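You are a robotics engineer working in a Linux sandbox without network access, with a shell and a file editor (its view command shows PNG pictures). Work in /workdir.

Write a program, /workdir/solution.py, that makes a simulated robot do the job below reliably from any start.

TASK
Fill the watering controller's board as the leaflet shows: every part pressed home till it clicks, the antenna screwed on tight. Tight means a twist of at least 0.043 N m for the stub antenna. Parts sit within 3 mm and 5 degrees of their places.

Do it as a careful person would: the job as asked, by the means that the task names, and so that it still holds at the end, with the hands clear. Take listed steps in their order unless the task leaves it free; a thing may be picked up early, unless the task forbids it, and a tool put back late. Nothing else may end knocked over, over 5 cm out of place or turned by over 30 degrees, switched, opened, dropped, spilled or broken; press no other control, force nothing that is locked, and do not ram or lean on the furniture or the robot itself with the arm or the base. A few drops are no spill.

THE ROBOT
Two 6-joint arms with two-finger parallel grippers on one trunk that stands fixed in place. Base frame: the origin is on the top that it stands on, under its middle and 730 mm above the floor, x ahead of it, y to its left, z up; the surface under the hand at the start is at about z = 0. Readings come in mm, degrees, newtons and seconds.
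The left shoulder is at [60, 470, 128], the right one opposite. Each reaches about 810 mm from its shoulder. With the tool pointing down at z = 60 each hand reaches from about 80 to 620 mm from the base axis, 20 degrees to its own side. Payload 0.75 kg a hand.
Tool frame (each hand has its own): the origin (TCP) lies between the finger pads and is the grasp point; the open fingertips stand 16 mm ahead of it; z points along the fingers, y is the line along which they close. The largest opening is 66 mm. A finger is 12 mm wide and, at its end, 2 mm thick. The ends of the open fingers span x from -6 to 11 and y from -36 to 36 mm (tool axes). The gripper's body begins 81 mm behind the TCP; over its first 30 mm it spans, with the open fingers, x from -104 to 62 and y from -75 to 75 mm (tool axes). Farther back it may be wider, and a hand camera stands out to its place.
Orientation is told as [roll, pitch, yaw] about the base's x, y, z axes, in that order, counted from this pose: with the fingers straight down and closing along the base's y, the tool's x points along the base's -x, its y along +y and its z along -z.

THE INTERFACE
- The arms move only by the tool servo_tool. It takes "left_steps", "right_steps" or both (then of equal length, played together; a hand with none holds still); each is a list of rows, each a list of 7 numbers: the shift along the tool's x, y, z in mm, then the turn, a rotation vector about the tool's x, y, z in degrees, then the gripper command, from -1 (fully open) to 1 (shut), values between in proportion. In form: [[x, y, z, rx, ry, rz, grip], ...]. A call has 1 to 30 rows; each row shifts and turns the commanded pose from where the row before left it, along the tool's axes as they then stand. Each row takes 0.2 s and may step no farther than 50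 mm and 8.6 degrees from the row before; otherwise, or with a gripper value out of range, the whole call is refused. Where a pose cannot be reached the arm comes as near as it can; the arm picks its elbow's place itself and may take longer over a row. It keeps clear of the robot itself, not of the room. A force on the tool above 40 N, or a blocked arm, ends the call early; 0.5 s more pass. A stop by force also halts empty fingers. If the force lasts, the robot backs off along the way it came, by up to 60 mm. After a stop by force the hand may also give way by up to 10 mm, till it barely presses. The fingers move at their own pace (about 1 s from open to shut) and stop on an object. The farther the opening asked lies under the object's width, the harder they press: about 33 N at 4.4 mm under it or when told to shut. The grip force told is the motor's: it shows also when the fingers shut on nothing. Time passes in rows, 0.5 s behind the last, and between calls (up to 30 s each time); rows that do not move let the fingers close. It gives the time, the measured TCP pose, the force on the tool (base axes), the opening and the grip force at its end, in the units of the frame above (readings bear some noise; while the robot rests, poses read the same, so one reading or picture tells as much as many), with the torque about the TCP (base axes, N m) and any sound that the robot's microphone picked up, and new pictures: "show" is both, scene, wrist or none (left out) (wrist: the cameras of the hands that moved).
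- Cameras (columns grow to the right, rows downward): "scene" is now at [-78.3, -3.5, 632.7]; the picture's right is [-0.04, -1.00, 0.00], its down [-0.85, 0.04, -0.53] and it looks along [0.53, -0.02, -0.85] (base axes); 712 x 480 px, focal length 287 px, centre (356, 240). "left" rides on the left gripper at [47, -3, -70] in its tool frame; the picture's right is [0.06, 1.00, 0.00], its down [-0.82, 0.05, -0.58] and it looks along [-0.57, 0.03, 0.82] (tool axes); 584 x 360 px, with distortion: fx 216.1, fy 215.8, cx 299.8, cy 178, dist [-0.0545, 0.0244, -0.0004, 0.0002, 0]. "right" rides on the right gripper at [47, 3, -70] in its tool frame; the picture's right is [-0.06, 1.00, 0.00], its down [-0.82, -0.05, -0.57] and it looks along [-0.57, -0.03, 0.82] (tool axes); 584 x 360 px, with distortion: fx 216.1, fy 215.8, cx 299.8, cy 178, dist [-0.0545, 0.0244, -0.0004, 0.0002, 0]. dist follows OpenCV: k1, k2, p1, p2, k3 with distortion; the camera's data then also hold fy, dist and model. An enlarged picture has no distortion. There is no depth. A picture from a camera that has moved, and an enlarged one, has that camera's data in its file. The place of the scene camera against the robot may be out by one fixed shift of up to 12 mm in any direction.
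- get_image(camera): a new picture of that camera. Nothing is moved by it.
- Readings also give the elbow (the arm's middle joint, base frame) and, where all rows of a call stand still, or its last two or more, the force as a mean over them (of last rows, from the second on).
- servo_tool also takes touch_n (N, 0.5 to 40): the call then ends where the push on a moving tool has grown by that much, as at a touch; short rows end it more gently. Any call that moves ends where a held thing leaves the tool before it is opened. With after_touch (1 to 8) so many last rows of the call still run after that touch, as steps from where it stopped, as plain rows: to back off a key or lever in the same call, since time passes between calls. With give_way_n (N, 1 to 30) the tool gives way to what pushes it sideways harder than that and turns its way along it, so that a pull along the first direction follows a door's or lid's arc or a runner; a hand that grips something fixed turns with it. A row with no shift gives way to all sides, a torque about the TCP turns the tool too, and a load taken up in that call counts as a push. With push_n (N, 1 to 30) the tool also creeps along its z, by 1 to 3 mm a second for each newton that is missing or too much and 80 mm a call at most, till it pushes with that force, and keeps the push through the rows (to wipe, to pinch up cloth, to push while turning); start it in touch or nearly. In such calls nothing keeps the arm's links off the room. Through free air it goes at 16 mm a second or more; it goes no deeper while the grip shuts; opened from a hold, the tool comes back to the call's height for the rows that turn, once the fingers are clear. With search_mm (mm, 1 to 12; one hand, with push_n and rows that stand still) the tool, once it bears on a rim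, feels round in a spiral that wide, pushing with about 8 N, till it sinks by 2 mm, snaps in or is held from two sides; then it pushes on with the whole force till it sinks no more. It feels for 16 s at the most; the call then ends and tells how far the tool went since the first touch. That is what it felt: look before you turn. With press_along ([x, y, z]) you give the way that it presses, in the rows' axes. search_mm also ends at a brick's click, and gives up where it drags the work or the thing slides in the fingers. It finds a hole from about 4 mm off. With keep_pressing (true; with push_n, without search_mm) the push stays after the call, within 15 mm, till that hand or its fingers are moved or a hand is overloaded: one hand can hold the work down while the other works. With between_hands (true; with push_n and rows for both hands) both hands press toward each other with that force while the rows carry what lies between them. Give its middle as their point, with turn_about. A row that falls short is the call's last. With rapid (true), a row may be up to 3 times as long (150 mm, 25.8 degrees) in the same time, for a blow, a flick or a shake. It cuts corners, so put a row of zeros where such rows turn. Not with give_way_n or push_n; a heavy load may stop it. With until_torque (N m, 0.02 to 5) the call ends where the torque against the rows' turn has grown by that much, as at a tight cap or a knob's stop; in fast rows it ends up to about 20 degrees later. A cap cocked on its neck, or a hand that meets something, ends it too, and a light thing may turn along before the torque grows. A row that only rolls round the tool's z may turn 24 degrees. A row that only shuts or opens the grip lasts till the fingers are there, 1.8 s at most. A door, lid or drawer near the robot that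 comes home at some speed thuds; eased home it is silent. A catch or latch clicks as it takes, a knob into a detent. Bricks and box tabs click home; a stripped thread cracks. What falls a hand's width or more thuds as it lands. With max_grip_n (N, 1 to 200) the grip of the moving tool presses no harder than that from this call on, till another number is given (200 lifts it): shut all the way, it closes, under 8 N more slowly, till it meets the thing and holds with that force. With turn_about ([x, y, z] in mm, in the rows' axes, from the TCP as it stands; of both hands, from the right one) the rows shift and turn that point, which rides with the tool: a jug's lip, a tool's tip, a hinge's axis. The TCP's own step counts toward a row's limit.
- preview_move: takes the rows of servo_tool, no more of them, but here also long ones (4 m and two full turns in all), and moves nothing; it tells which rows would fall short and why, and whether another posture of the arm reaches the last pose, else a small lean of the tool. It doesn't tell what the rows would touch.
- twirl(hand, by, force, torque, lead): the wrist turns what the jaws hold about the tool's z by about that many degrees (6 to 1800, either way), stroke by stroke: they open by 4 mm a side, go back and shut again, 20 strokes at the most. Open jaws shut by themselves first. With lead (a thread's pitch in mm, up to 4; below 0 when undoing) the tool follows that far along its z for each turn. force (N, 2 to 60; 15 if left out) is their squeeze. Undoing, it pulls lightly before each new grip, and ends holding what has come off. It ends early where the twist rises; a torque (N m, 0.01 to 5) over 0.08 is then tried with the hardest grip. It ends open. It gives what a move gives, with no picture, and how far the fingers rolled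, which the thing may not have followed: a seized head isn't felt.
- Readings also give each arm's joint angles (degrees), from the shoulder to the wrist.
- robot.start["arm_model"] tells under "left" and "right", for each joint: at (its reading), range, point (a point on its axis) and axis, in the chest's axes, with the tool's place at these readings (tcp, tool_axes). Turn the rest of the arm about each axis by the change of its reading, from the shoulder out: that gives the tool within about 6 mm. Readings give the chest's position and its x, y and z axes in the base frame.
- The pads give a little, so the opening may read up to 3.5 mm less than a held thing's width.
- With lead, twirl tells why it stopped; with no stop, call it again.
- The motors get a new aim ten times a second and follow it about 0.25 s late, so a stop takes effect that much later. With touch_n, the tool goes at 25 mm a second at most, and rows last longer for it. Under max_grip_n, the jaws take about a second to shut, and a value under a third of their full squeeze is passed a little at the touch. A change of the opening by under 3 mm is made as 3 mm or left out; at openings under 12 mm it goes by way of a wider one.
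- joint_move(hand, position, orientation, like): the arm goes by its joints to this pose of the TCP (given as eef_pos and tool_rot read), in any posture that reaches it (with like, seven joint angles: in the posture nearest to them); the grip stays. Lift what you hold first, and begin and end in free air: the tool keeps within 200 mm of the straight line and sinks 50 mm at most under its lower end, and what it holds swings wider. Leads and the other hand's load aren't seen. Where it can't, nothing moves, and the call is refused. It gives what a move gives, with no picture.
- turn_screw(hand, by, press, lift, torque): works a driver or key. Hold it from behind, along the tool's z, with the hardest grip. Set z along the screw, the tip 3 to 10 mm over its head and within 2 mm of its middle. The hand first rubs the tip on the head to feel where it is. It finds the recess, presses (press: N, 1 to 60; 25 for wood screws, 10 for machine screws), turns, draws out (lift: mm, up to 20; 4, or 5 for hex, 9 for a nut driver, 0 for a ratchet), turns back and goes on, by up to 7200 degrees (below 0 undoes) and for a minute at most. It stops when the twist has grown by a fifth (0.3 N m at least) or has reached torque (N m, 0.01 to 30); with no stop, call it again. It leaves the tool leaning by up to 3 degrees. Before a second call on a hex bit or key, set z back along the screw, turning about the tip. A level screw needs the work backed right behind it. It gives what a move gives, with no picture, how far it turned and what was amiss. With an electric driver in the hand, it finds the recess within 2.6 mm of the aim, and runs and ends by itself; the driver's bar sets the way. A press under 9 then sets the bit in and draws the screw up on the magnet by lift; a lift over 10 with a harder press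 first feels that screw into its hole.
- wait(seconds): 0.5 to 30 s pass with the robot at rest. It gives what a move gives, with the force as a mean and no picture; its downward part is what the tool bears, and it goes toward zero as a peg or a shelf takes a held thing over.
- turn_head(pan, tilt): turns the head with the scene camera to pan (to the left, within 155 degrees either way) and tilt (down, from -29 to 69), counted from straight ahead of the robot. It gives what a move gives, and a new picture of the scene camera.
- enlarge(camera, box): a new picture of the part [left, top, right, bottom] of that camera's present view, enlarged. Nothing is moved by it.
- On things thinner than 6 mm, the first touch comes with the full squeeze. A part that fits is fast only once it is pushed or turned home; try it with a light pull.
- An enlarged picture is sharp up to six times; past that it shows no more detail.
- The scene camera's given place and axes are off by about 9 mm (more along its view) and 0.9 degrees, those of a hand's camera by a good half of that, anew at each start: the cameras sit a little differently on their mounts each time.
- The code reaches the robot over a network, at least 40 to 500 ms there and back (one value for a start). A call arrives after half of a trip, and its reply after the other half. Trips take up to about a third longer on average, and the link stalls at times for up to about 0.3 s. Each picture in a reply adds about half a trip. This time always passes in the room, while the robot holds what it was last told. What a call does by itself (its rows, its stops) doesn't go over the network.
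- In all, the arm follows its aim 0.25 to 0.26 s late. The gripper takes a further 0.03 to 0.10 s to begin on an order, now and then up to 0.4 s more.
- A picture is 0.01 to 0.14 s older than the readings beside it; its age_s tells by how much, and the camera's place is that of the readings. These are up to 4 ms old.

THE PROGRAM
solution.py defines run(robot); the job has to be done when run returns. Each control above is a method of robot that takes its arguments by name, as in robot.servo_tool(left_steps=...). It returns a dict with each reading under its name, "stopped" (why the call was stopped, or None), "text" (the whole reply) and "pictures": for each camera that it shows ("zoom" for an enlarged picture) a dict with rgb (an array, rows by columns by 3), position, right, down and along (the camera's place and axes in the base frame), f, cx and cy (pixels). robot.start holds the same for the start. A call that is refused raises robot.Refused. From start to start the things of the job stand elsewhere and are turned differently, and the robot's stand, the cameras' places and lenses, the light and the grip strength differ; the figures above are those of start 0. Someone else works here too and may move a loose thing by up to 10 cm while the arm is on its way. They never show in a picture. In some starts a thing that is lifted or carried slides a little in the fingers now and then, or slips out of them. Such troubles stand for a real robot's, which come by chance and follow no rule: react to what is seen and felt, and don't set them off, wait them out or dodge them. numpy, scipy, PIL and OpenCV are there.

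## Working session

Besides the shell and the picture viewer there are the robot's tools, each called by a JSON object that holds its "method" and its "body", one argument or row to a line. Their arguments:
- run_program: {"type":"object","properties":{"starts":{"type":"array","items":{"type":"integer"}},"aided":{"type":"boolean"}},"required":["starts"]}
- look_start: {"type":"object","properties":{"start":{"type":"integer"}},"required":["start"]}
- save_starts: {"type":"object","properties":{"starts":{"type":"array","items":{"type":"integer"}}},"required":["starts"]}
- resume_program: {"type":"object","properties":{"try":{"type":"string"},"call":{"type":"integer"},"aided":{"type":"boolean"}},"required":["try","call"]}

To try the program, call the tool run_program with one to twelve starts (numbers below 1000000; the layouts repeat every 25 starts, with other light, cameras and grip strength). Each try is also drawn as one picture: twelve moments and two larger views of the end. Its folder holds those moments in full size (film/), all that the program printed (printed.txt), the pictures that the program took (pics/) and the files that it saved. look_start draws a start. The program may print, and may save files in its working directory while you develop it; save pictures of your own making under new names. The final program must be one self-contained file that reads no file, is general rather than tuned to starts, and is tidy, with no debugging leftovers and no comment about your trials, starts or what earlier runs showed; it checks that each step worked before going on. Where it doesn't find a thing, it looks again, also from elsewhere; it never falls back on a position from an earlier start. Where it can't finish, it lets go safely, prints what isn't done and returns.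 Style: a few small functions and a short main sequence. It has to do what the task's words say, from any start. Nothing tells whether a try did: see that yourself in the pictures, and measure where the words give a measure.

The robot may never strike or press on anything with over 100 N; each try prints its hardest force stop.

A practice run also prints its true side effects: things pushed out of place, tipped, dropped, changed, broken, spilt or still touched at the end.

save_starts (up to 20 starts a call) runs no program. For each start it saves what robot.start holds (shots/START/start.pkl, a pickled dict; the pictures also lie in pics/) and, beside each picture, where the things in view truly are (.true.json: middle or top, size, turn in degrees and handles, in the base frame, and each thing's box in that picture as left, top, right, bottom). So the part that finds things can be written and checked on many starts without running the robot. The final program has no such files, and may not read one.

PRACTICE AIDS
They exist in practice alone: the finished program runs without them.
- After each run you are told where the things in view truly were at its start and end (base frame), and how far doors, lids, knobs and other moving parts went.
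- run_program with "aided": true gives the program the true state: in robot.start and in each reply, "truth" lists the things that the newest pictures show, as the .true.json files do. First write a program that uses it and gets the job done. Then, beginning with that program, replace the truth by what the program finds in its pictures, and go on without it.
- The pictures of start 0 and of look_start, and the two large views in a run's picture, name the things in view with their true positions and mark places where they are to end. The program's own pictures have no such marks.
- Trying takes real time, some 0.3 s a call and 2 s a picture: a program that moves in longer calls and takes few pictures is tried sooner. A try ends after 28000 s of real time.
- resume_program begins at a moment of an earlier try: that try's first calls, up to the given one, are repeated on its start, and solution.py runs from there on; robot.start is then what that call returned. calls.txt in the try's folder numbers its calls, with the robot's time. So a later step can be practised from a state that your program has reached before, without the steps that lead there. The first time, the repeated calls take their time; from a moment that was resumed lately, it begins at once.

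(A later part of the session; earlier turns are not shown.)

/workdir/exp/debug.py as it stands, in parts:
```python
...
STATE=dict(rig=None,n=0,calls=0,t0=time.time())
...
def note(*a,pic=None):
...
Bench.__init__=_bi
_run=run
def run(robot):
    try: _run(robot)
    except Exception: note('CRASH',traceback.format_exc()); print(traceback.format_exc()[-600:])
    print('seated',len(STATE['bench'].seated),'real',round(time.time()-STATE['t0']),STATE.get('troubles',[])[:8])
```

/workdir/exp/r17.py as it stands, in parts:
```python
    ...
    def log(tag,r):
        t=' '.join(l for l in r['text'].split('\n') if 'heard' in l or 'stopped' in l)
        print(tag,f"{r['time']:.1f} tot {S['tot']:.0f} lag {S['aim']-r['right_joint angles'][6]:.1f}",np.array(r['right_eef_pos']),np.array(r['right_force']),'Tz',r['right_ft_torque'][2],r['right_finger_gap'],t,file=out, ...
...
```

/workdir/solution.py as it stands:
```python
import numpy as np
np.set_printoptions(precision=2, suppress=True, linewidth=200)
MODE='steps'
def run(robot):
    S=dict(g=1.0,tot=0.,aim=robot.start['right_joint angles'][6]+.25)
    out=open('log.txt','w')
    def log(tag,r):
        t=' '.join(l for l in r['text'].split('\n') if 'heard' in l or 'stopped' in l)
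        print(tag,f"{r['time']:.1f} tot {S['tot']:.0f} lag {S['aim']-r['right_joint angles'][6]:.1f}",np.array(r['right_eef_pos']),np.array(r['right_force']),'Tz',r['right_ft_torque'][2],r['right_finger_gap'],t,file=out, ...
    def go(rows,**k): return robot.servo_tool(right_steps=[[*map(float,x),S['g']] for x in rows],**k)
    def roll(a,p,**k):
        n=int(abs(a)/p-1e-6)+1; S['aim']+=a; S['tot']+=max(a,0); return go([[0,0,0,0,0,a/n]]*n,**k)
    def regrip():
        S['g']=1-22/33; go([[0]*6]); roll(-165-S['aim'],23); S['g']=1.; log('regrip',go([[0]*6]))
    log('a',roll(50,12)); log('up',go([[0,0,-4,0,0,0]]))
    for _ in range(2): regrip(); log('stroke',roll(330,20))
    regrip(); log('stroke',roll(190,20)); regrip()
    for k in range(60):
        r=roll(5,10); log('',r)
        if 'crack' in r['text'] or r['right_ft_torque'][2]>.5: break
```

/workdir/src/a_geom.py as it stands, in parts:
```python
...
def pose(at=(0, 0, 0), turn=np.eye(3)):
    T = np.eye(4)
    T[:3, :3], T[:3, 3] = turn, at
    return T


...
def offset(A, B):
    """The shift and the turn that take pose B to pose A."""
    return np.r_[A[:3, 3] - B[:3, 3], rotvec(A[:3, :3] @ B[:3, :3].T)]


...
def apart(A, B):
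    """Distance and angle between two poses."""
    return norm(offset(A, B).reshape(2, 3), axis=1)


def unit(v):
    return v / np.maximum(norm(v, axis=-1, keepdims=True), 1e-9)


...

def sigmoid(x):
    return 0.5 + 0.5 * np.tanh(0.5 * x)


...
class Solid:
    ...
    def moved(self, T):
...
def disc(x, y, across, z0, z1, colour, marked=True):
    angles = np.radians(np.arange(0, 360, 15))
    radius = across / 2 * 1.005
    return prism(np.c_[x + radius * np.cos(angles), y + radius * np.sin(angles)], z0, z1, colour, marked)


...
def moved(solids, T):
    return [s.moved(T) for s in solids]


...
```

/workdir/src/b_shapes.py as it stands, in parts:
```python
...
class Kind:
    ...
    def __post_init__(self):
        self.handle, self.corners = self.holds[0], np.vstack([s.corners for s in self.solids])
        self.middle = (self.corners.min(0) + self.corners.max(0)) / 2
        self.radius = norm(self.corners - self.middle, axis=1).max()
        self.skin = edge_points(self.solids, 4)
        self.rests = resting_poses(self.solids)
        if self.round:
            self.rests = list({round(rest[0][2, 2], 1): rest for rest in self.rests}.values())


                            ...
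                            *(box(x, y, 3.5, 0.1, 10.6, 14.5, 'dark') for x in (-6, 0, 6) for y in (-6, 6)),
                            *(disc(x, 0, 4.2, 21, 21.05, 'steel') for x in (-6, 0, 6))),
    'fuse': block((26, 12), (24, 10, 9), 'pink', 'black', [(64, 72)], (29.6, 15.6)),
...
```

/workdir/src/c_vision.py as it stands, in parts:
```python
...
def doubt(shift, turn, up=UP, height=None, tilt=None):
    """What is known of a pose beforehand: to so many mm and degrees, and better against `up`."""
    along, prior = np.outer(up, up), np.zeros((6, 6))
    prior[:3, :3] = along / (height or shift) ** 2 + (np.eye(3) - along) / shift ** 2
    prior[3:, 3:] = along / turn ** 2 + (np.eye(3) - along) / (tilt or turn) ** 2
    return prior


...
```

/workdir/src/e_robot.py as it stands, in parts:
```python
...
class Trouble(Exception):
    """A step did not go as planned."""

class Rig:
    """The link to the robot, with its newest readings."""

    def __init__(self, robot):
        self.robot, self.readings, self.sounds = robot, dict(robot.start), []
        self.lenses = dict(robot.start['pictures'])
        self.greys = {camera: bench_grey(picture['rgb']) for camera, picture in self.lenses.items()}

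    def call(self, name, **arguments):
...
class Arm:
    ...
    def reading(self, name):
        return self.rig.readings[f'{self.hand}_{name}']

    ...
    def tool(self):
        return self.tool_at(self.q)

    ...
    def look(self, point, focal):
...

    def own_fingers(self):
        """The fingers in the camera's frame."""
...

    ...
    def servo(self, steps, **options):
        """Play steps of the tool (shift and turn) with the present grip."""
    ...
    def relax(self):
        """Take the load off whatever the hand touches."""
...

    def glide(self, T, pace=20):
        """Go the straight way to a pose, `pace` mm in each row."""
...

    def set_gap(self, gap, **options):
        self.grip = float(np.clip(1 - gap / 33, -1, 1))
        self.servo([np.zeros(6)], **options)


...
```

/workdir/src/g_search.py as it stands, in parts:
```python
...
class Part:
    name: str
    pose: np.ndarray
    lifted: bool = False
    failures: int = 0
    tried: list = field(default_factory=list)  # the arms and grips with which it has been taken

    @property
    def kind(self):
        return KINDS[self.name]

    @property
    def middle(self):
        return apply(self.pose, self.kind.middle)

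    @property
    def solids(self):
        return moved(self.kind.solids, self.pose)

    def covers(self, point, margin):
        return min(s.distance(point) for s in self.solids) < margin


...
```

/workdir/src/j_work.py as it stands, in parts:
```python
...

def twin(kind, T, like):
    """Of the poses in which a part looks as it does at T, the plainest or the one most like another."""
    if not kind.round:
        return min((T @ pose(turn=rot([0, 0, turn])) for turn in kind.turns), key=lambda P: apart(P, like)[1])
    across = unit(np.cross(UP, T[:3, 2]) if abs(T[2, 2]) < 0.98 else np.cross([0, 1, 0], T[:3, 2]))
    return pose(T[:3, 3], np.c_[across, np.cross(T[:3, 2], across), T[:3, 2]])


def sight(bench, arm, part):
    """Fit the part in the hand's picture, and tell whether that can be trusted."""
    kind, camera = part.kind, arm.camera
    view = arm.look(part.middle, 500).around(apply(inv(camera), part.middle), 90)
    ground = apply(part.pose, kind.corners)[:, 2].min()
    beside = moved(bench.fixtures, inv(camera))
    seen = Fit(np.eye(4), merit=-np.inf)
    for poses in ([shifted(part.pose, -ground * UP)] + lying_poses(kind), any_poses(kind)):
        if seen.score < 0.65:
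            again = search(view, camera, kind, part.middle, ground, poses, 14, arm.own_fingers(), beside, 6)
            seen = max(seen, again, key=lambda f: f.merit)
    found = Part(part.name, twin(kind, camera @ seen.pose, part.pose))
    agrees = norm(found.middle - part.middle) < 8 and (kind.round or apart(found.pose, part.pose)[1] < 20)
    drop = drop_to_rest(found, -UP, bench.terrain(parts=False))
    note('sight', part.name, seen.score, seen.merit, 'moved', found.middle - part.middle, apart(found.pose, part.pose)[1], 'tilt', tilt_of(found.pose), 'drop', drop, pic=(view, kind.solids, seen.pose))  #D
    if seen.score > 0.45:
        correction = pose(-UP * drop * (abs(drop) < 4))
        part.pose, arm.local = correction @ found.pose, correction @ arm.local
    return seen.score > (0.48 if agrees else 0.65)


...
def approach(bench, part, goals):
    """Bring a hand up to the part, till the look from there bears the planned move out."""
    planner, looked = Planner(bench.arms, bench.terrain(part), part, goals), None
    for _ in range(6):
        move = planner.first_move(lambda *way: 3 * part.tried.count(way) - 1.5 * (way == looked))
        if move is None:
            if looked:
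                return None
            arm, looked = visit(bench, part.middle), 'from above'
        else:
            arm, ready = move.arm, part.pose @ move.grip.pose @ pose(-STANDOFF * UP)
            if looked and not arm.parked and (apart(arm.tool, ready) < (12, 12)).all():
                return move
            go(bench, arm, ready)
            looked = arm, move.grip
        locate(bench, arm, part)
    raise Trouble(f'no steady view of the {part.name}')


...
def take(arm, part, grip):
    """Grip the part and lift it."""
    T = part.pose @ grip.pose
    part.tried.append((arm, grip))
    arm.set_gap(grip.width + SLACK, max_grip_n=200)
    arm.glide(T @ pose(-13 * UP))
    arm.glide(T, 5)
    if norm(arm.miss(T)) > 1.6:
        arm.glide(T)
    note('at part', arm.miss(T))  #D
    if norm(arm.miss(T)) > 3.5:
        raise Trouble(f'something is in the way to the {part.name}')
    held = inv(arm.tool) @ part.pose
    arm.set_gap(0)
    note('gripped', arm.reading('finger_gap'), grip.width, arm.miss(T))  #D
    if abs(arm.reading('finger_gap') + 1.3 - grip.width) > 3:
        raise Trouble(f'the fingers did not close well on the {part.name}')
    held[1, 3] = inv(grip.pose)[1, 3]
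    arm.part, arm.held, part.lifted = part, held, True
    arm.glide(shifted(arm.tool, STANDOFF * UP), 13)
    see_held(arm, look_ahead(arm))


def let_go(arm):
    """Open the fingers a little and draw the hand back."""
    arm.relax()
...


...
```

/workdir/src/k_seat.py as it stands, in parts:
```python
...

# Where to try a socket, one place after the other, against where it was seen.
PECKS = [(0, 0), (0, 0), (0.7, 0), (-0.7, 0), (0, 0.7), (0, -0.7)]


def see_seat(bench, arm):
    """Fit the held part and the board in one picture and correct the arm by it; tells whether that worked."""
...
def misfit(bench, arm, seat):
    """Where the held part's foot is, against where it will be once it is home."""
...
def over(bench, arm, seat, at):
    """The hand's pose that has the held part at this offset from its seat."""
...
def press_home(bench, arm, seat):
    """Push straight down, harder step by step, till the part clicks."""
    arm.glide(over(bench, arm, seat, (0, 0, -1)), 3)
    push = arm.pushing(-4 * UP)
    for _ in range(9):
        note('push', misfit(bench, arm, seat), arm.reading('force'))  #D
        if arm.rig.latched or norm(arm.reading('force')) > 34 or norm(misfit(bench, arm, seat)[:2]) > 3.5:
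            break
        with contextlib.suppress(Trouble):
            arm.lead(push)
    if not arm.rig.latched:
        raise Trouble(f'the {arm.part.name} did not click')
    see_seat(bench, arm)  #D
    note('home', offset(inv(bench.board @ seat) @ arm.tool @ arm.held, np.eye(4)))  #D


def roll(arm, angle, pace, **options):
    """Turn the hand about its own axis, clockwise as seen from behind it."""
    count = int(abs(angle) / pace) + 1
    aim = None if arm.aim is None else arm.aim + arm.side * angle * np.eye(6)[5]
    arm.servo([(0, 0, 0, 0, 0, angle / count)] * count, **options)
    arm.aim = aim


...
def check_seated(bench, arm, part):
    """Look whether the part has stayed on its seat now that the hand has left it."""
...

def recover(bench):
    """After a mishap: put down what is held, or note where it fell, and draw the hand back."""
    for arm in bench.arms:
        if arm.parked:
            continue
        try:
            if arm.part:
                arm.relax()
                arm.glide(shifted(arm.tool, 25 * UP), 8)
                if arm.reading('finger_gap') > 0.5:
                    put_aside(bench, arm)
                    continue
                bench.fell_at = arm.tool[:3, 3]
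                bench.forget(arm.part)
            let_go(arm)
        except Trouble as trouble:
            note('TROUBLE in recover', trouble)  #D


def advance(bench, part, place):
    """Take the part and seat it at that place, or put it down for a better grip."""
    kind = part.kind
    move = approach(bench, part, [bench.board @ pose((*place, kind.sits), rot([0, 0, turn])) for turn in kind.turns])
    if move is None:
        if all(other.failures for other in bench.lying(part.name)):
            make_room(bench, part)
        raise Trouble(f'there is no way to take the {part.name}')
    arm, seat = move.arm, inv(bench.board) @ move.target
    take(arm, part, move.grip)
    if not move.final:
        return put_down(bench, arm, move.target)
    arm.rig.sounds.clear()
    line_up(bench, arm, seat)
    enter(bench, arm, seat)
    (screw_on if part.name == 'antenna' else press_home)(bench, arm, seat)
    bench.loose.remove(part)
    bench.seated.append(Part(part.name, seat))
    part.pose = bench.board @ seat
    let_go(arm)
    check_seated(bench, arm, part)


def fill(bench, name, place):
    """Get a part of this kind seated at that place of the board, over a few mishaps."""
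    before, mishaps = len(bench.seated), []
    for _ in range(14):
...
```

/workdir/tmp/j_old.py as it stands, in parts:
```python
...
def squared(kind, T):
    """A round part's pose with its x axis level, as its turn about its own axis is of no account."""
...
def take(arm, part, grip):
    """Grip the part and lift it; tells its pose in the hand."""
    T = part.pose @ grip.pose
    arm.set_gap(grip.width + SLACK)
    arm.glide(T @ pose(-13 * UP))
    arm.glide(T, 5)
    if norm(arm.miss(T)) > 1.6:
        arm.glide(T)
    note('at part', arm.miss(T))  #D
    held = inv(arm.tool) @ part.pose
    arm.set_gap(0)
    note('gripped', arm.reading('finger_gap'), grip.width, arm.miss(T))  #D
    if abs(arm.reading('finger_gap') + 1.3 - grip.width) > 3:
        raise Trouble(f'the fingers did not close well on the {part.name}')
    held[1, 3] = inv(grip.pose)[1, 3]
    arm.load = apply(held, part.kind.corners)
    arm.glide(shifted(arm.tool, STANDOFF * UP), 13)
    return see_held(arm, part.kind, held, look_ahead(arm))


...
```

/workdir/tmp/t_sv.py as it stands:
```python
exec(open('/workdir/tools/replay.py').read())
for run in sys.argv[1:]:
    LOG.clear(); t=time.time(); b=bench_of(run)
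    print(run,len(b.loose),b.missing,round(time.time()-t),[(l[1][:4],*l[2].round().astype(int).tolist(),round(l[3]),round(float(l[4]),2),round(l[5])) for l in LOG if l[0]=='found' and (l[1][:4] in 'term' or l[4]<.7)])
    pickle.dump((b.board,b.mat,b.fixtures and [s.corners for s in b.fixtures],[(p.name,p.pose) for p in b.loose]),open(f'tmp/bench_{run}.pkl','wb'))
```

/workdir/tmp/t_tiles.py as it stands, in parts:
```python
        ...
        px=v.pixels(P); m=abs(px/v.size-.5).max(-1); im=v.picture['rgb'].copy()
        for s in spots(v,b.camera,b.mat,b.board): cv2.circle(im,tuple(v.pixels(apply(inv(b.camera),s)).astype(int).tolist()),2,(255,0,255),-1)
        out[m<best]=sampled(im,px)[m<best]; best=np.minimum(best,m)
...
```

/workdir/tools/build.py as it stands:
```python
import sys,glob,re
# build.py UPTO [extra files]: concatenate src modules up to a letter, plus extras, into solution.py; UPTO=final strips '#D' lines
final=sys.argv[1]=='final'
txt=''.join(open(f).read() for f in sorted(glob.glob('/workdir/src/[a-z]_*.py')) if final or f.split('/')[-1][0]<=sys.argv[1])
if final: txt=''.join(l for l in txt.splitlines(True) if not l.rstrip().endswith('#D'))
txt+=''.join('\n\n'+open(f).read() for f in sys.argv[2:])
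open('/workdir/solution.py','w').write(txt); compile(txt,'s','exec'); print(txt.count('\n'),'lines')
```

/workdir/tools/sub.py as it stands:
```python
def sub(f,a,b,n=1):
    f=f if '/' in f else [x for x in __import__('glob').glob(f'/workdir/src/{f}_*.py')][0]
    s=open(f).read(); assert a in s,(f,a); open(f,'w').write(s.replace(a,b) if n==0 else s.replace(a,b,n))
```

```bash
cd /workdir; cat > /tmp/p.py <<'EOF'
exec(open('tools/sub.py').read())
sub('a','''def sigmoid(x):''','''def squared(T):
    """The pose of a round thing with its x axis level, as its turn about its own axis is of no account."""
    across = unit(np.cross(UP, T[:3, 2]) if abs(T[2, 2]) < 0.98 else np.cross([0, 1, 0], T[:3, 2]))
    return pose(T[:3, 3], np.c_[across, np.cross(T[:3, 2], across), T[:3, 2]])


def sigmoid(x):''')
sub('b',"self.rests = list({round(rest[0][2, 2], 1): rest for rest in self.rests}.values())",
"self.rests = list({round(T[2, 2], 1): (squared(T), margin) for T, margin in self.rests}.values())")
s=open('src/j_work.py').read()
a=s.index('def twin('); b=s.index('def sight(')
s=s[:a]+'''def twin(kind, T, like):
    """Of the poses in which a part looks as it does at T, the one most like another."""
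    twins = [squared(T)] if kind.round else [T @ pose(turn=rot([0, 0, turn])) for turn in kind.turns]
    return min(twins, key=lambda P: apart(P, like)[1])


'''+s[b:]
s=s.replace("lambda *way: 3 * part.tried.count(way) - 1.5 * (way == looked))","lambda *way: -2 if way == looked else 3 * part.tried.count(way))")
s=s.replace("""            looked = arm, move.grip
""","""            looked = arm, move.grip
            part.tried.append(looked)
""")
s=s.replace("    part.tried.append((arm, grip))\n","")
s=s.replace("arm.set_gap(grip.width + SLACK, max_grip_n=200)","arm.set_gap(grip.width + SLACK)")
open('src/j_work.py','w').write(s)
sub('g','# the arms and grips with which it has been taken','# the arms and grips that have been tried on it')
sub('e','''    def set_gap(self, gap, **options):
        self.grip = float(np.clip(1 - gap / 33, -1, 1))
        self.servo([np.zeros(6)], **options)
''','''    def set_gap(self, gap):
        self.grip = float(np.clip(1 - gap / 33, -1, 1))
        self.servo([np.zeros(6)])

    def roll(self, angle, pace, **options):
        """Turn the hand about its own axis, clockwise as seen from behind it."""
        count = int(abs(angle) / pace) + 1
        self.servo([(0, 0, 0, 0, 0, angle / count)] * count, **options)
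        self.aim = None if self.aim is None else self.aim + self.side * angle * np.eye(6)[5]

    def room_to_roll(self, way):
        """The angle through which the hand can still be turned clockwise (1) or back (-1)."""
        return way * (self.HIGH[5] - 8) - self.side * self.q[5]
''')
s=open('src/k_seat.py').read()
a=s.index('def roll('); b=s.index('def recover(')
s=s[:a]+'''def feels_tight(arm):
    """Turn on by small steps, till the twist at the wrist is twice running well over what is asked for."""
    twists = []
    for _ in range(8):
        arm.roll(3.5, 4)
        twists.append(np.dot(arm.reading('ft_torque'), -arm.tool[:3, 2]))
        note('twist', twists[-1], arm.reading('finger_gap'), arm.tool[:3, 3])  #D
        if len(twists) > 1 and min(twists[-2:]) > 2 * TIGHT:
            return True
    return False


def screw_on(bench, arm, seat):
    """Set the antenna on its thread, and turn it stroke by stroke till it is tight."""
    arm.glide(over(bench, arm, seat, (0, 0, -1)), 3)
    note('down', misfit(bench, arm, seat), arm.reading('force'))  #D
    for stroke in range(8):
        arm.roll(arm.room_to_roll(-1), 22)
        arm.set_gap(0)
        try:
            arm.roll(arm.room_to_roll(1) - 25, 11, until_torque=1.6 * TIGHT)
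            note('stroke', misfit(bench, arm, seat), arm.reading('finger_gap'), arm.reading('force'))  #D
        except Trouble:
            note('stop', misfit(bench, arm, seat), arm.side * arm.q[5], arm.reading('finger_gap'), arm.reading('force'))  #D
            if feels_tight(arm):
                return
        if stroke == 0:
            arm.relax()
        arm.set_gap(arm.reading('finger_gap') + 10)
    arm.part = None
    raise Failure('the antenna does not come tight')


def stays(bench, arm, part):
    """Look whether the part is on its seat now that the hand has left it; if not, note where it is."""
    view, hiding = arm.look(part.middle, 420), arm.own_fingers()
    board = fit(view, BOARD + bench.fitted, inv(arm.camera) @ bench.board, 14, doubt(3, 1), hiding)
    seat = board.pose @ inv(bench.board) @ part.pose
    seen = fit(view, part.kind.solids, seat, 10, doubt(3, 5), hiding + moved(BOARD_BULK + bench.fitted, board.pose))
    note('check', board.score, seen.score, offset(inv(seat) @ seen.pose, np.eye(4)), pic=(view, part.kind.solids, seen.pose, hiding))  #D
    if min(board.score, seen.score) > 0.6 and (apart(seen.pose, seat) > (3, 5 + 360 * part.kind.round)).any():
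        part.pose = bench.board @ inv(board.pose) @ seen.pose
        return False
    return True


'''+s[b:]
s=s.replace('''    bench.loose.remove(part)
    bench.seated.append(Part(part.name, seat))
    part.pose = bench.board @ seat
    let_go(arm)
    check_seated(bench, arm, part)
''','''    part.pose = bench.board @ seat
    with contextlib.suppress(Trouble):
        let_go(arm)
    if not stays(bench, arm, part):
        raise Trouble(f'the {part.name} has not stayed on its seat')
    bench.loose.remove(part)
    bench.seated.append(Part(part.name, seat))
''')
s=s.replace("PECKS = [","TIGHT = 0.043  # N m\nPECKS = [").replace("# Where to try a socket, one place after the other, against where it was seen.\nTIGHT = 0.043  # N m\n","TIGHT = 0.043  # N m\n# Where to try a socket, one place after the other, against where it was seen.\n")
s=s.replace("    except Trouble as trouble:\n        print(","    except (Trouble, Failure) as trouble:\n        print(")
s=s.replace("    see_seat(bench, arm)  #D\n","")
open('src/k_seat.py','w').write(s)
sub('e','''class Rig:''','''class Failure(Exception):
    """The job cannot be finished."""


class Rig:''')
s=open('exp/debug.py').read()
s=s.replace("_run=run\n","""_follow=Arm.follow
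def _fl(self,path):
    q0,a0=self.q,self.aim; _follow(self,path)
    if self.aim is not None: STATE.setdefault('servo',[]).append((STATE['calls'],self.side,q0,a0,np.array(path),self.aim,self.trail.copy(),self.q,self.part is not None))
Arm.follow=_fl
_run=run
""").replace("    print('seated'","    pickle.dump(STATE.get('servo'),open('servo.pkl','wb'))\n    print('seated'")
open('exp/debug.py','w').write(s)
EOF
python /tmp/p.py; sed -i 's/for s in spots(v,b.camera,b.mat,b.board)/for _,s in spots(v,b.camera,b.mat,b.board)/' tmp/t_tiles.py; python tools/build.py z exp/debug.py; export OMP_NUM_THREADS=1; python tmp/t_sv.py 016_start6 016_start1 | cut -c1-400; python tmp/t_plan2.py 016_start23 016_start6 016_start1
```

```text
1878 lines
016_start6 19 [] 27 [('term', 510, 130, 17, 90, 0.8, 600), ('term', 518, 187, 17, 90, 0.79, 566), ('term', 476, -138, 17, 90, 0.76, 598), ('term', 473, 42, 17, 90, 0.75, 549), ('knob', 489, -283, 19, 1, 0.66, 252)]
016_start1 19 [] 28 [('term', 394, -81, 17, 90, 0.8, 670), ('term', 434, -121, 17, 89, 0.78, 664), ('term', 403, -192, 18, 91, 0.76, 613), ('term', 448, 0, 17, 90, 0.74, 568), ('knob', 436, 86, 19, 1, 0.64, 205), ('knob', 416, -356, 19, 1, 0.65, 197)]
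016_start23 31 s term:l10 term:l16l6 term:r14r6 term:r9 fuse:r13r1 soil:l23r14r3 knob:r34r23r10r0
016_start6 10 s term:l16l6 term:l17l7 term:l15l7 term:r15r5 fuse:r9
016_start1 8 s term:r17l6 term:l8 term:r7 term:r15r6 fuse:r17r6
```

```bash
cd /workdir; python - <<'EOF'
exec(open('tools/sub.py').read())
sub('b',"disc(x, 0, 4.2, 21, 21.05, 'steel')","disc(x, 0, 4.2, 21, 21.05, 'steel', False)")
EOF
export OMP_NUM_THREADS=1; python tmp/t_sv.py 016_start6 016_start1 | cut -c1-400; python tools/build.py z exp/debug.py
```

```text
016_start6 19 [] 20 [('term', 510, 130, 17, 90, 0.8, 600), ('term', 518, 187, 17, 90, 0.79, 566), ('term', 473, 42, 17, 90, 0.77, 560), ('term', 476, -138, 17, 90, 0.76, 596), ('knob', 489, -283, 19, 1, 0.66, 252)]
016_start1 19 [] 24 [('term', 394, -81, 17, 90, 0.77, 646), ('term', 434, -121, 17, 89, 0.74, 638), ('term', 403, -192, 18, 91, 0.76, 613), ('term', 448, 0, 17, 90, 0.74, 568), ('knob', 436, 86, 19, 1, 0.64, 205), ('knob', 416, -356, 19, 1, 0.65, 197)]
1878 lines
```

{"method": "run_program", "body": {
  "starts": [32,35,36,39,41,44]
}}

```text
start 32: the program ran to its end; ended at 671 s after 410 calls; force stops 0; side effects: none; picture: runs/019_start32/film.png
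truly, at the start (base frame, mm): carrier board middle [278.0, -15.0, 26.0], turned -90.0 degrees; valve relay middle [284.0, 166.0, 23.0], turned -175.0 degrees; terminal block middle [351.0, 160.0, 17.0], turned -121.0 degrees; valve relay middle [306.0, 264.0, 23.0], turned 76.0 degrees; terminal block middle [413.0, -239.0, 17.0], turned 13.0 degrees; valve relay middle [263.0, 374.0, 23.0], turned -68.0 degrees; terminal block middle [414.0, -137.0, 17.0], turned -114.0 degrees; valve relay middle [452.0, 14.0, 23.0], turned 55.0 degrees; terminal block middle [438.0, 166.0, 17.0], turned -153.0 degrees; power module middle [266.0, -225.0, 23.0], turned -125.0 degrees; wireless board middle [128.0, -112.0, 9.0], turned 6.0 degrees; main controller middle [204.0, 178.0, 20.0], turned 73.0 degrees; timer board middle [130.0, 257.0, 9.0], turned -150.0 degrees; soil sensor board middle [133.0, 359.0, 10.0], turned 21.0 degrees; display module middle [113.0, -310.0, 8.0], turned 178.0 degrees; alarm buzzer middle [303.0, -333.0, 21.0], turned -38.0 degrees
truly, at the end (base frame, mm): carrier board middle [253.0, -31.0, 26.0], turned -88.0 degrees; valve relay middle [278.0, -6.0, 36.0], turned -88.0 degrees; terminal block middle [322.0, 40.0, 34.0], turned 92.0 degrees; valve relay middle [276.0, 38.0, 36.0], turned -88.0 degrees; terminal block middle [325.0, -48.0, 34.0], turned 92.0 degrees; valve relay middle [275.0, 82.0, 36.0], turned -88.0 degrees; terminal block middle [324.0, -4.0, 34.0], turned 92.0 degrees; valve relay middle [279.0, -50.0, 36.0], turned -88.0 degrees; terminal block middle [321.0, 84.0, 34.0], turned 92.0 degrees; power module middle [281.0, -94.0, 35.0], turned -88.0 degrees; wireless board middle [280.0, -138.0, 33.0], turned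 -88.0 degrees; main controller middle [204.0, 178.0, 20.0], turned 73.0 degrees; timer board middle [130.0, 257.0, 9.0], turned -150.0 degrees; soil sensor board middle [133.0, 359.0, 10.0], turned 21.0 degrees; display module middle [113.0, -310.0, 8.0], turned 178.0 degrees; alarm buzzer middle [303.0, -333.0, 21.0], turned -38.0 degrees
Stopped, as there is no way to take the soil board. Not fitted: soil board, clock board, main controller, alarm, display, knob, knob, antenna.
seated 11 real 1160 ['336:wirel:the fingers did not close well on the wireless board', '386:soil :there is no way to take the soil board', '391:soil :there is no way to take the soil board', '396:soil :there is no way to take the soil board', '401:soil :there is no way to take the soil board', '406:soil :there is no way to take the soil board']

start 35: the program ran to its end; ended at 1886 s after 971 calls; force stops 2, the hardest at 40 N; side effects: none; picture: runs/019_start35/film.png
truly, at the start (base frame, mm): carrier board middle [328.0, 35.0, 26.0], turned -90.0 degrees; valve relay middle [343.0, 223.0, 23.0], turned -36.0 degrees; terminal block middle [465.0, 60.0, 17.0], turned 35.0 degrees; valve relay middle [268.0, 375.0, 23.0], turned 3.0 degrees; terminal block middle [453.0, -119.0, 17.0], turned 82.0 degrees; valve relay middle [181.0, 386.0, 12.0], turned 140.0 degrees; terminal block middle [454.0, 182.0, 17.0], turned -140.0 degrees; valve relay middle [473.0, 251.0, 23.0], turned 22.0 degrees; terminal block middle [490.0, -110.0, 17.0], turned -130.0 degrees; power module middle [484.0, -182.0, 23.0], turned -103.0 degrees; wireless board middle [192.0, -111.0, 9.0], turned -3.0 degrees; main controller middle [195.0, 187.0, 10.0], turned 0.0 degrees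; timer board middle [356.0, 431.0, 15.0], turned 165.0 degrees; soil sensor board middle [178.0, 335.0, 10.0], turned -103.0 degrees; display module middle [169.0, -25.0, 8.0], turned 4.0 degrees; alarm buzzer middle [375.0, -195.0, 21.0], turned 69.0 degrees
truly, at the end (base frame, mm): carrier board middle [328.0, 36.0, 26.0], turned -90.0 degrees; valve relay middle [354.0, 16.0, 36.0], turned -90.0 degrees; terminal block middle [399.0, 148.0, 34.0], turned 90.0 degrees; valve relay middle [353.0, 104.0, 36.0], turned -89.0 degrees; terminal block middle [400.0, 16.0, 34.0], turned 90.0 degrees; valve relay middle [353.0, 148.0, 36.0], turned -90.0 degrees; terminal block middle [399.0, 104.0, 34.0], turned 91.0 degrees; valve relay middle [353.0, 60.0, 36.0], turned -90.0 degrees; terminal block middle [399.0, 60.0, 34.0], turned 91.0 degrees; power module middle [354.0, -28.0, 35.0], turned -90.0 degrees; wireless board middle [353.0, -72.0, 33.0], turned -90.0 degrees; main controller middle [281.0, 143.0, 33.0], turned -90.0 degrees; timer board middle [277.0, 95.0, 33.0], turned -90.0 degrees; soil sensor board middle [278.0, 52.0, 33.0], turned -90.0 degrees; display module middle [278.0, -1.0, 32.0], turned -90.0 degrees; alarm buzzer middle [301.0, -69.0, 34.0], turned -90.0 degrees
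Stopped, as there is no way to take the knob. Not fitted: knob, antenna.
seated 17 real 2835 ['119:termi:the terminal block does not go into its socket', '219:termi:the terminal block did not click', '262:termi:no steady view of the terminal block', '320:termi:the terminal block does not go into its socket', '370:termi:no steady view of the terminal block', '413:termi:stopped in row 2 (right hand): the force on the tool passed ', '430:termi:the terminal block is not where it was seen', '512:fuse:the fuse did not click']

start 36: the program ran to its end; ended at 676 s after 420 calls; force stops 9, the hardest at 40 N; side effects: watering relay3 is still touched; watering relay3 does not stay where it was left; watering terminal2 does not stay where it was left; watering relay0 does not stay where it was left; watering terminal3 does not stay where it was left; watering terminal1 does not stay where it was left; picture: runs/019_start36/film.png
truly, at the start (base frame, mm): carrier board middle [278.0, -15.0, 26.0], turned -90.0 degrees; valve relay middle [304.0, 177.0, 23.0], turned -95.0 degrees; terminal block middle [464.0, -74.0, 17.0], turned -36.0 degrees; valve relay middle [212.0, 322.0, 23.0], turned -173.0 degrees; terminal block middle [420.0, -114.0, 17.0], turned 29.0 degrees; valve relay middle [302.0, 348.0, 23.0], turned 112.0 degrees; terminal block middle [465.0, 129.0, 17.0], turned 16.0 degrees; valve relay middle [382.0, 177.0, 23.0], turned -87.0 degrees; terminal block middle [337.0, -198.0, 17.0], turned -135.0 degrees; power module middle [284.0, -210.0, 23.0], turned -88.0 degrees; wireless board middle [119.0, 4.0, 9.0], turned 68.0 degrees; main controller middle [122.0, 151.0, 9.0], turned -129.0 degrees; timer board middle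 [227.0, 187.0, 20.0], turned -85.0 degrees; soil sensor board middle [152.0, 355.0, 15.0], turned -38.0 degrees; display module middle [119.0, -137.0, 8.0], turned 50.0 degrees; alarm buzzer middle [280.0, -315.0, 21.0], turned -112.0 degrees
truly, at the end (base frame, mm): carrier board middle [277.0, -47.0, 48.0], turned -91.0 degrees; valve relay middle [303.0, -22.0, 55.0], turned -91.0 degrees; terminal block middle [351.0, 64.0, 43.0], turned 89.0 degrees; valve relay middle [304.0, 21.0, 49.0], turned -91.0 degrees; terminal block middle [350.0, 20.0, 49.0], turned 89.0 degrees; valve relay middle [305.0, 65.0, 43.0], turned -91.0 degrees; terminal block middle [349.0, -67.0, 62.0], turned 89.0 degrees; valve relay middle [303.0, -66.0, 61.0], turned -91.0 degrees; terminal block middle [349.0, -23.0, 56.0], turned 88.0 degrees; power module middle [284.0, -210.0, 23.0], turned -88.0 degrees; wireless board middle [119.0, 4.0, 9.0], turned 68.0 degrees; main controller middle [122.0, 151.0, 9.0], turned -129.0 degrees; timer board middle [227.0, 187.0, 20.0], turned -85.0 degrees; soil sensor board middle [152.0, 355.0, 15.0], turned -38.0 degrees; display module middle [119.0, -137.0, 8.0], turned 50.0 degrees; alarm buzzer middle [280.0, -315.0, 21.0], turned -112.0 degrees
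Stopped, as stopped (right hand): the force on the tool passed its limit at 40 N (the readings are from after the stop); the commanded pose is now the measured one. Not fitted: relay, wireless board, power module, soil board, clock board, main controller, alarm, display, knob, knob, antenna.
seated 8 real 1231 ['86:termi:the terminal block did not click', '384:relay:the relay has not stayed on its seat', '400:relay:stopped in row 3 (right hand): the force on the tool passed ', '405:relay:stopped (right hand): the force on the tool passed its limit', '410:relay:stopped (right hand): the force on the tool passed its limit', '415:relay:stopped (right hand): the force on the tool passed its limit']

start 39: the program ran to its end; ended at 517 s after 297 calls; force stops 1, the hardest at 40 N; side effects: none; picture: runs/019_start39/film.png
truly, at the start (base frame, mm): carrier board middle [329.0, -65.0, 26.0], turned -90.0 degrees; valve relay middle [497.0, 121.0, 23.0], turned -87.0 degrees; terminal block middle [451.0, -9.0, 17.0], turned 1.0 degrees; valve relay middle [329.0, 331.0, 18.0], turned 162.0 degrees; terminal block middle [509.0, -16.0, 17.0], turned 55.0 degrees; valve relay middle [301.0, 249.0, 23.0], turned -73.0 degrees; terminal block middle [424.0, 117.0, 17.0], turned 38.0 degrees; valve relay middle [468.0, 64.0, 23.0], turned -127.0 degrees; terminal block middle [378.0, -255.0, 17.0], turned 178.0 degrees; power module middle [313.0, -269.0, 23.0], turned -63.0 degrees; wireless board middle [312.0, -368.0, 20.0], turned -177.0 degrees; main controller middle [164.0, 112.0, 9.0], turned -20.0 degrees; timer board middle [159.0, 248.0, 9.0], turned -180.0 degrees; soil sensor board middle [186.0, 329.0, 10.0], turned -99.0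 degrees; display module middle [168.0, -279.0, 8.0], turned -147.0 degrees; alarm buzzer middle [168.0, -146.0, 10.0], turned -99.0 degrees
truly, at the end (base frame, mm): carrier board middle [329.0, -65.0, 26.0], turned -90.0 degrees; valve relay middle [497.0, 121.0, 23.0], turned -87.0 degrees; terminal block middle [401.0, 3.0, 34.0], turned 90.0 degrees; valve relay middle [329.0, 331.0, 18.0], turned 162.0 degrees; terminal block middle [401.0, -85.0, 34.0], turned -89.0 degrees; valve relay middle [301.0, 249.0, 23.0], turned -73.0 degrees; terminal block middle [401.0, 47.0, 34.0], turned 90.0 degrees; valve relay middle [464.0, 34.0, 23.0], turned -142.0 degrees; terminal block middle [401.0, -41.0, 34.0], turned 90.0 degrees; power module middle [313.0, -269.0, 23.0], turned -63.0 degrees; wireless board middle [312.0, -368.0, 20.0], turned -177.0 degrees; main controller middle [164.0, 112.0, 9.0], turned -20.0 degrees; timer board middle [159.0, 248.0, 9.0], turned -180.0 degrees; soil sensor board middle [186.0, 329.0, 10.0], turned -99.0 degrees; display module middle [168.0, -279.0, 8.0], turned -147.0 degrees; alarm buzzer middle [168.0, -146.0, 10.0], turned -99.0 degrees
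Stopped, as there is no way to take the fuse. Not fitted: fuse, relay, relay, relay, relay, wireless board, power module, soil board, clock board, main controller, alarm, display, knob, knob, antenna.
seated 4 real 830 ['183:termi:the terminal block did not click', '238:termi:the place is out of reach', '273:fuse:there is no way to take the fuse', '278:fuse:there is no way to take the fuse', '283:fuse:there is no way to take the fuse', '288:fuse:there is no way to take the fuse', '293:fuse:there is no way to take the fuse']

start 41: the program ran to its end; ended at 634 s after 346 calls; force stops 4, the hardest at 40 N; side effects: watering relay1 is still touched; watering relay1 does not stay where it was left; picture: runs/019_start41/film.png
truly, at the start (base frame, mm): carrier board middle [278.0, -15.0, 26.0], turned -90.0 degrees; valve relay middle [386.0, 197.0, 23.0], turned -164.0 degrees; terminal block middle [467.0, -84.0, 17.0], turned -166.0 degrees; valve relay middle [272.0, 351.0, 23.0], turned 100.0 degrees; terminal block middle [459.0, 183.0, 17.0], turned -16.0 degrees; valve relay middle [137.0, 324.0, 13.0], turned 141.0 degrees; terminal block middle [463.0, -7.0, 17.0], turned 103.0 degrees; valve relay middle [422.0, 123.0, 23.0], turned 67.0 degrees; terminal block middle [300.0, -194.0, 17.0], turned -141.0 degrees; power module middle [443.0, -144.0, 23.0], turned 166.0 degrees; wireless board middle [132.0, -190.0, 9.0], turned 156.0 degrees; main controller middle [219.0, 180.0, 20.0], turned -89.0 degrees; timer board middle [248.0, 250.0, 20.0], turned 95.0 degrees; soil sensor board middle [210.0, 354.0, 21.0], turned 0.0 degrees; display module middle [123.0, -119.0, 8.0], turned 37.0 degrees; alarm buzzer middle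 [137.0, -286.0, 10.0], turned 41.0 degrees
truly, at the end (base frame, mm): carrier board middle [272.0, -8.0, 39.0], turned -87.0 degrees; valve relay middle [386.0, 197.0, 23.0], turned -164.0 degrees; terminal block middle [345.0, -25.0, 46.0], turned 93.0 degrees; valve relay middle [293.0, 104.0, 60.0], turned -87.0 degrees; terminal block middle [338.0, 106.0, 59.0], turned 93.0 degrees; valve relay middle [137.0, 324.0, 13.0], turned 141.0 degrees; terminal block middle [341.0, 63.0, 54.0], turned 93.0 degrees; valve relay middle [438.0, 67.0, 23.0], turned 61.0 degrees; terminal block middle [343.0, 19.0, 50.0], turned 93.0 degrees; power module middle [443.0, -144.0, 23.0], turned 166.0 degrees; wireless board middle [132.0, -190.0, 9.0], turned 156.0 degrees; main controller middle [219.0, 180.0, 20.0], turned -89.0 degrees; timer board middle [248.0, 250.0, 20.0], turned 95.0 degrees; soil sensor board middle [210.0, 354.0, 21.0], turned 0.0 degrees; display module middle [123.0, -119.0, 8.0], turned 37.0 degrees; alarm buzzer middle [137.0, -286.0, 10.0], turned 41.0 degrees
Stopped, as stopped in row 3 (left hand): the force on the tool passed its limit at 40 N (the readings are from after the stop); the commanded pose is now the measured one. Not fitted: relay, relay, relay, relay, wireless board, power module, soil board, clock board, main controller, alarm, display, knob, knob, antenna.
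seated 5 real 1027 ['160:termi:the terminal block did not click', '306:relay:the relay has not stayed on its seat', '311:relay:there is no way to take the relay', '316:relay:there is no way to take the relay', '326:relay:the relay is not where it was seen', '341:relay:stopped in row 3 (left hand): the force on the tool passed i']

start 44: the program ran to its end; ended at 535 s after 278 calls; force stops 0; side effects: none; picture: runs/019_start44/film.png
truly, at the start (base frame, mm): carrier board middle [278.0, -15.0, 26.0], turned -90.0 degrees; valve relay middle [263.0, 173.0, 23.0], turned 28.0 degrees; terminal block middle [313.0, 183.0, 17.0], turned -82.0 degrees; valve relay middle [304.0, 235.0, 23.0], turned -85.0 degrees; terminal block middle [413.0, -172.0, 17.0], turned 102.0 degrees; valve relay middle [112.0, 260.0, 12.0], turned 155.0 degrees; terminal block middle [403.0, 120.0, 17.0], turned 129.0 degrees; valve relay middle [379.0, 204.0, 23.0], turned 102.0 degrees; terminal block middle [362.0, -207.0, 17.0], turned -143.0 degrees; power module middle [289.0, -194.0, 23.0], turned -8.0 degrees; wireless board middle [174.0, -229.0, 20.0], turned -63.0 degrees; main controller middle [137.0, 76.0, 10.0], turned 13.0 degrees; timer board middle [231.0, 260.0, 20.0], turned -38.0 degrees; soil sensor board middle [234.0, 331.0, 21.0], turned 116.0 degrees; display module middle [122.0, -163.0, 8.0], turned -31.0 degrees; alarm buzzer middle [127.0, -38.0, 10.0], turned -66.0 degrees
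truly, at the end (base frame, mm): carrier board middle [279.0, -15.0, 26.0], turned -90.0 degrees; valve relay middle [263.0, 173.0, 23.0], turned 28.0 degrees; terminal block middle [323.0, 325.0, 22.0], turned -61.0 degrees; valve relay middle [304.0, 235.0, 23.0], turned -85.0 degrees; terminal block middle [422.0, -180.0, 22.0], turned 59.0 degrees; valve relay middle [112.0, 260.0, 12.0], turned 155.0 degrees; terminal block middle [374.0, 267.0, 17.0], turned 143.0 degrees; valve relay middle [402.0, 293.0, 23.0], turned 145.0 degrees; terminal block middle [360.0, -219.0, 17.0], turned 60.0 degrees; power module middle [289.0, -194.0, 23.0], turned -8.0 degrees; wireless board middle [174.0, -229.0, 20.0], turned -63.0 degrees; main controller middle [137.0, 76.0, 10.0], turned 13.0 degrees; timer board middle [231.0, 260.0, 20.0], turned -38.0 degrees; soil sensor board middle [234.0, 331.0, 21.0], turned 116.0 degrees; display module middle [122.0, -163.0, 8.0], turned -31.0 degrees; alarm buzzer middle [127.0, -38.0, 10.0], turned -66.0 degrees
Stopped, as the terminal block does not go into its socket. Not fitted: terminal block, terminal block, terminal block, terminal block, fuse, relay, relay, relay, relay, wireless board, power module, soil board, clock board, main controller, alarm, display, knob, knob, antenna.
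seated 0 real 947 ['59:termi:the terminal block has turned in the fingers', '145:termi:the terminal block does not go into its socket', '182:termi:the way leads out of reach', '203:termi:the terminal block has turned in the fingers', '267:termi:the terminal block does not go into its socket']
```

```bash
cd /workdir; cat > tools/lg.sh <<'EOF'
#!/bin/bash
# lg.sh RUN FROM TO [exclude regex]
awk -v a=$2 -v b=$3 '$1+0>=a && $1+0<=b' runs/$1/log.txt | sed 's/  */ /g; s/\[ /[/g; s/terminal block/term/g' | grep -v -E " (${4:-zzz}) " | cut -d' ' -f1,3- | cut -c1-${W:-150}
EOF
chmod +x tools/lg.sh; for s in 32 35 36 39 41; do grep -h " check " runs/019_start$s/log.txt | sed 's/  */ /g; s/\[ /[/g' | awk '{gsub(/[][]/,""); m=0; for(i=6;i<=11;i++){v=$i<0?-$i:$i; if(v>m)m=v} if(m>1.5||$5<0.6) print "'$s'",$0}'; done; grep -h " check " runs/019_start*/log.txt | wc -l; tools/lg.sh 019_start44 40 146 "step|at part|gripped|found"
```

```text
32 246 421s check 0.59 0.94 0.1 1. 0.7 2.7 0.1 -0.3 #50
32 361 596s check 0.63 0.86 0.2 0. 2.1 -0.3 1.1 0.2 #81
35 589 1183s check 0.61 0.82 -0.1 -0. 1.9 -0.1 0.2 -0.2 #138
35 935 1805s check 0.73 0.00 0. 0. 0. 0. 0. -0. #237
36 384 622s check 0.67 0.94 0.5 -2.5 -0.3 -6. -0.9 0.  #89
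41 118 219s check 0.77 0.45 0. -0.2 -0. -0.8 -0.1 -0.1 #17
41 274 473s check 0.67 0.00 0. -0. 0. -0. 0. 0. #57
41 306 524s check 0.61 0.93 -0.2 -2.4 -0.8 -5.5 0.6 -0.1 #66
47
41 board 0.79 [277.2 -20. 24. ]
43 board 0.79 [277.2 -20. 24. ]
49 ===== term [-112. 72.] [309.4 178.1 17.4]
49 plan left 81 20.00 lean 39.95 50.00 to [347.9 92.8 24. ] 0.00 cost 8.93
51 sight term 0.80 464.22 moved [0.2 -0.3 -0.9] 1.31 tilt 89.39 drop -1.00 #1
51 plan left 81 20.00 lean 39.39 50.00 to [347.9 92.8 24. ] 0.00 cost 6.85
57 held 0.75 [-0.6 -0.1 -0.5 0.7 -0.1 0.1] gap 18.80 #2
59 held 0.77 [0.5 -0.1 -0.8 0.1 0.2 0.1] gap 18.80 #3
59 seat 0.74 199.32 [-1.3 -0.1 0.1 0. 0.5 -0.2] #4
59 TROUBLE the term has turned in the fingers
63 held 0.87 [-0.7 0.2 0.4 -0.4 -1.4 -0.1] gap 18.80 #5
65 put [0.4 -0.5 -0.9 -0.2 -0.2 0.2] [2.3 0.1 4.2]
68 ===== term [-112. 72.] [400.8 117. 17.3]
68 plan left 28 20.00 lean 10.08 10.00 to [368.7 264.9 17.2] 90.00 cost 13.52
71 sight term 0.88 710.41 moved [-0.9 0.2 -0.8] 0.98 tilt 90.89 drop -1.00 #6
71 plan left 28 20.00 lean 10.90 10.00 to [368.7 264.9 17.2] 90.00 cost 11.65
77 held 0.88 [-0.4 -0. -1.1 -0.1 1.1 -0.3] gap 18.80 #7
79 held 0.84 [0.2 -0.1 -0.4 1.1 -0.2 0.5] gap 18.80 #8
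81 put [2.6 -4.1 10. -0.8 -0.9 -0.1] [-2.7 0.8 25.1]
84 ===== term [-112. 72.] [374. 274. 17.2]
84 plan left 186 20.00 lean 50.00 40.00 to [347.9 92.8 24. ] 0.00 cost 5.59
87 sight term 0.00 0.00 moved [-17.2 -57.2 0. ] 6.59 tilt 95.88 drop -1.25 #9
90 sight term 0.88 852.29 moved [0.3 -16.2 4.3] 90.20 tilt 0.48 drop -0.50 #10
90 plan left 59 20.00 lean 0.48 0.00 to [347.9 92.8 24. ] 0.00 cost 0.89
92 sight term 0.84 583.11 moved [-0.7 -0.4 0.1] 1.34 tilt 0.30 drop 0.25 #11
92 plan left 59 20.00 lean 0.30 0.00 to [347.9 92.8 24. ] 0.00 cost -1.11
98 held 0.88 [0.5 -0.3 0.8 0.7 0.2 0.4] gap 18.80 #12
101 held 0.76 [-0.1 0.1 0.1 -0.3 -0.1 -0.1] gap 18.80 #13
101 seat 0.75 468.33 [-1.1 0.1 0.2 -0.2 0.3 -0. ] #14
103 held 0.79 [0.1 -0.1 -0.2 0.3 -0.1 0.4] gap 18.80 #15
103 seat 0.72 410.13 [0.1 -0.3 -0.1 -0. 0. 0. ] #16
107 peck [0. 0.] [-0. -0.5 6.7 -0.3 0.1 0.1] [-1.6 2. 13.3]
110 held 0.78 [0. 0.1 0.2 -0.2 0.3 -0.1] gap 18.80 #17
110 seat 0.74 442.54 [0.1 0.1 -0.2 -0. 0. 0. ] #18
114 peck [0. 0.] [-0.5 -0.4 7. -0.3 0.1 -0.2] [0.2 -0.2 13.1]
117 held 0.80 [-0.1 0.1 0.2 -0.4 -0. -0.1] gap 18.80 #19
117 seat 0.71 409.47 [-0.1 0.1 -0. -0. -0. -0.1] #20
121 peck [0.7 0. ] [-0.5 -0.1 6.9 -0.1 0.3 -0.2] [0.7 -1. 12.4]
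124 held 0.80 [0. 0.1 -0.1 -0.3 0.1 -0.2] gap 18.80 #21
124 seat 0.72 420.43 [0.2 -0.2 -0.2 0. -0. 0.1] #22
128 peck [-0.7 0. ] [-1.3 0.2 8. 0. -0.1 -0.2] [-0.5 0.3 14.4]
131 held 0.77 [0.1 -0.1 -0.3 0.3 -0.3 0.2] gap 18.80 #23
131 seat 0.72 397.83 [-0. 0.4 0.1 0. 0. -0. ] #24
135 peck [0. 0.7] [-0. 0.5 7.5 -0.2 0.3 0.3] [0.4 -1.6 15.1]
138 held 0.83 [0.2 -0.1 -0.3 0.4 0.2 -0. ] gap 18.80 #25
138 seat 0.71 405.48 [-0.1 -0.4 0.2 -0. -0. -0. ] #26
142 peck [0. -0.7] [-0.8 -1.2 7.8 -0.5 0.2 0. ] [-0.3 0.4 15. ]
145 held 0.78 [-0.2 -0. 0.3 0. -0.4 0.3] gap 18.80 #27
145 seat 0.73 412.79 [-0.1 -0. 0.1 -0. 0. -0. ] #28
145 TROUBLE the term does not go into its socket
```

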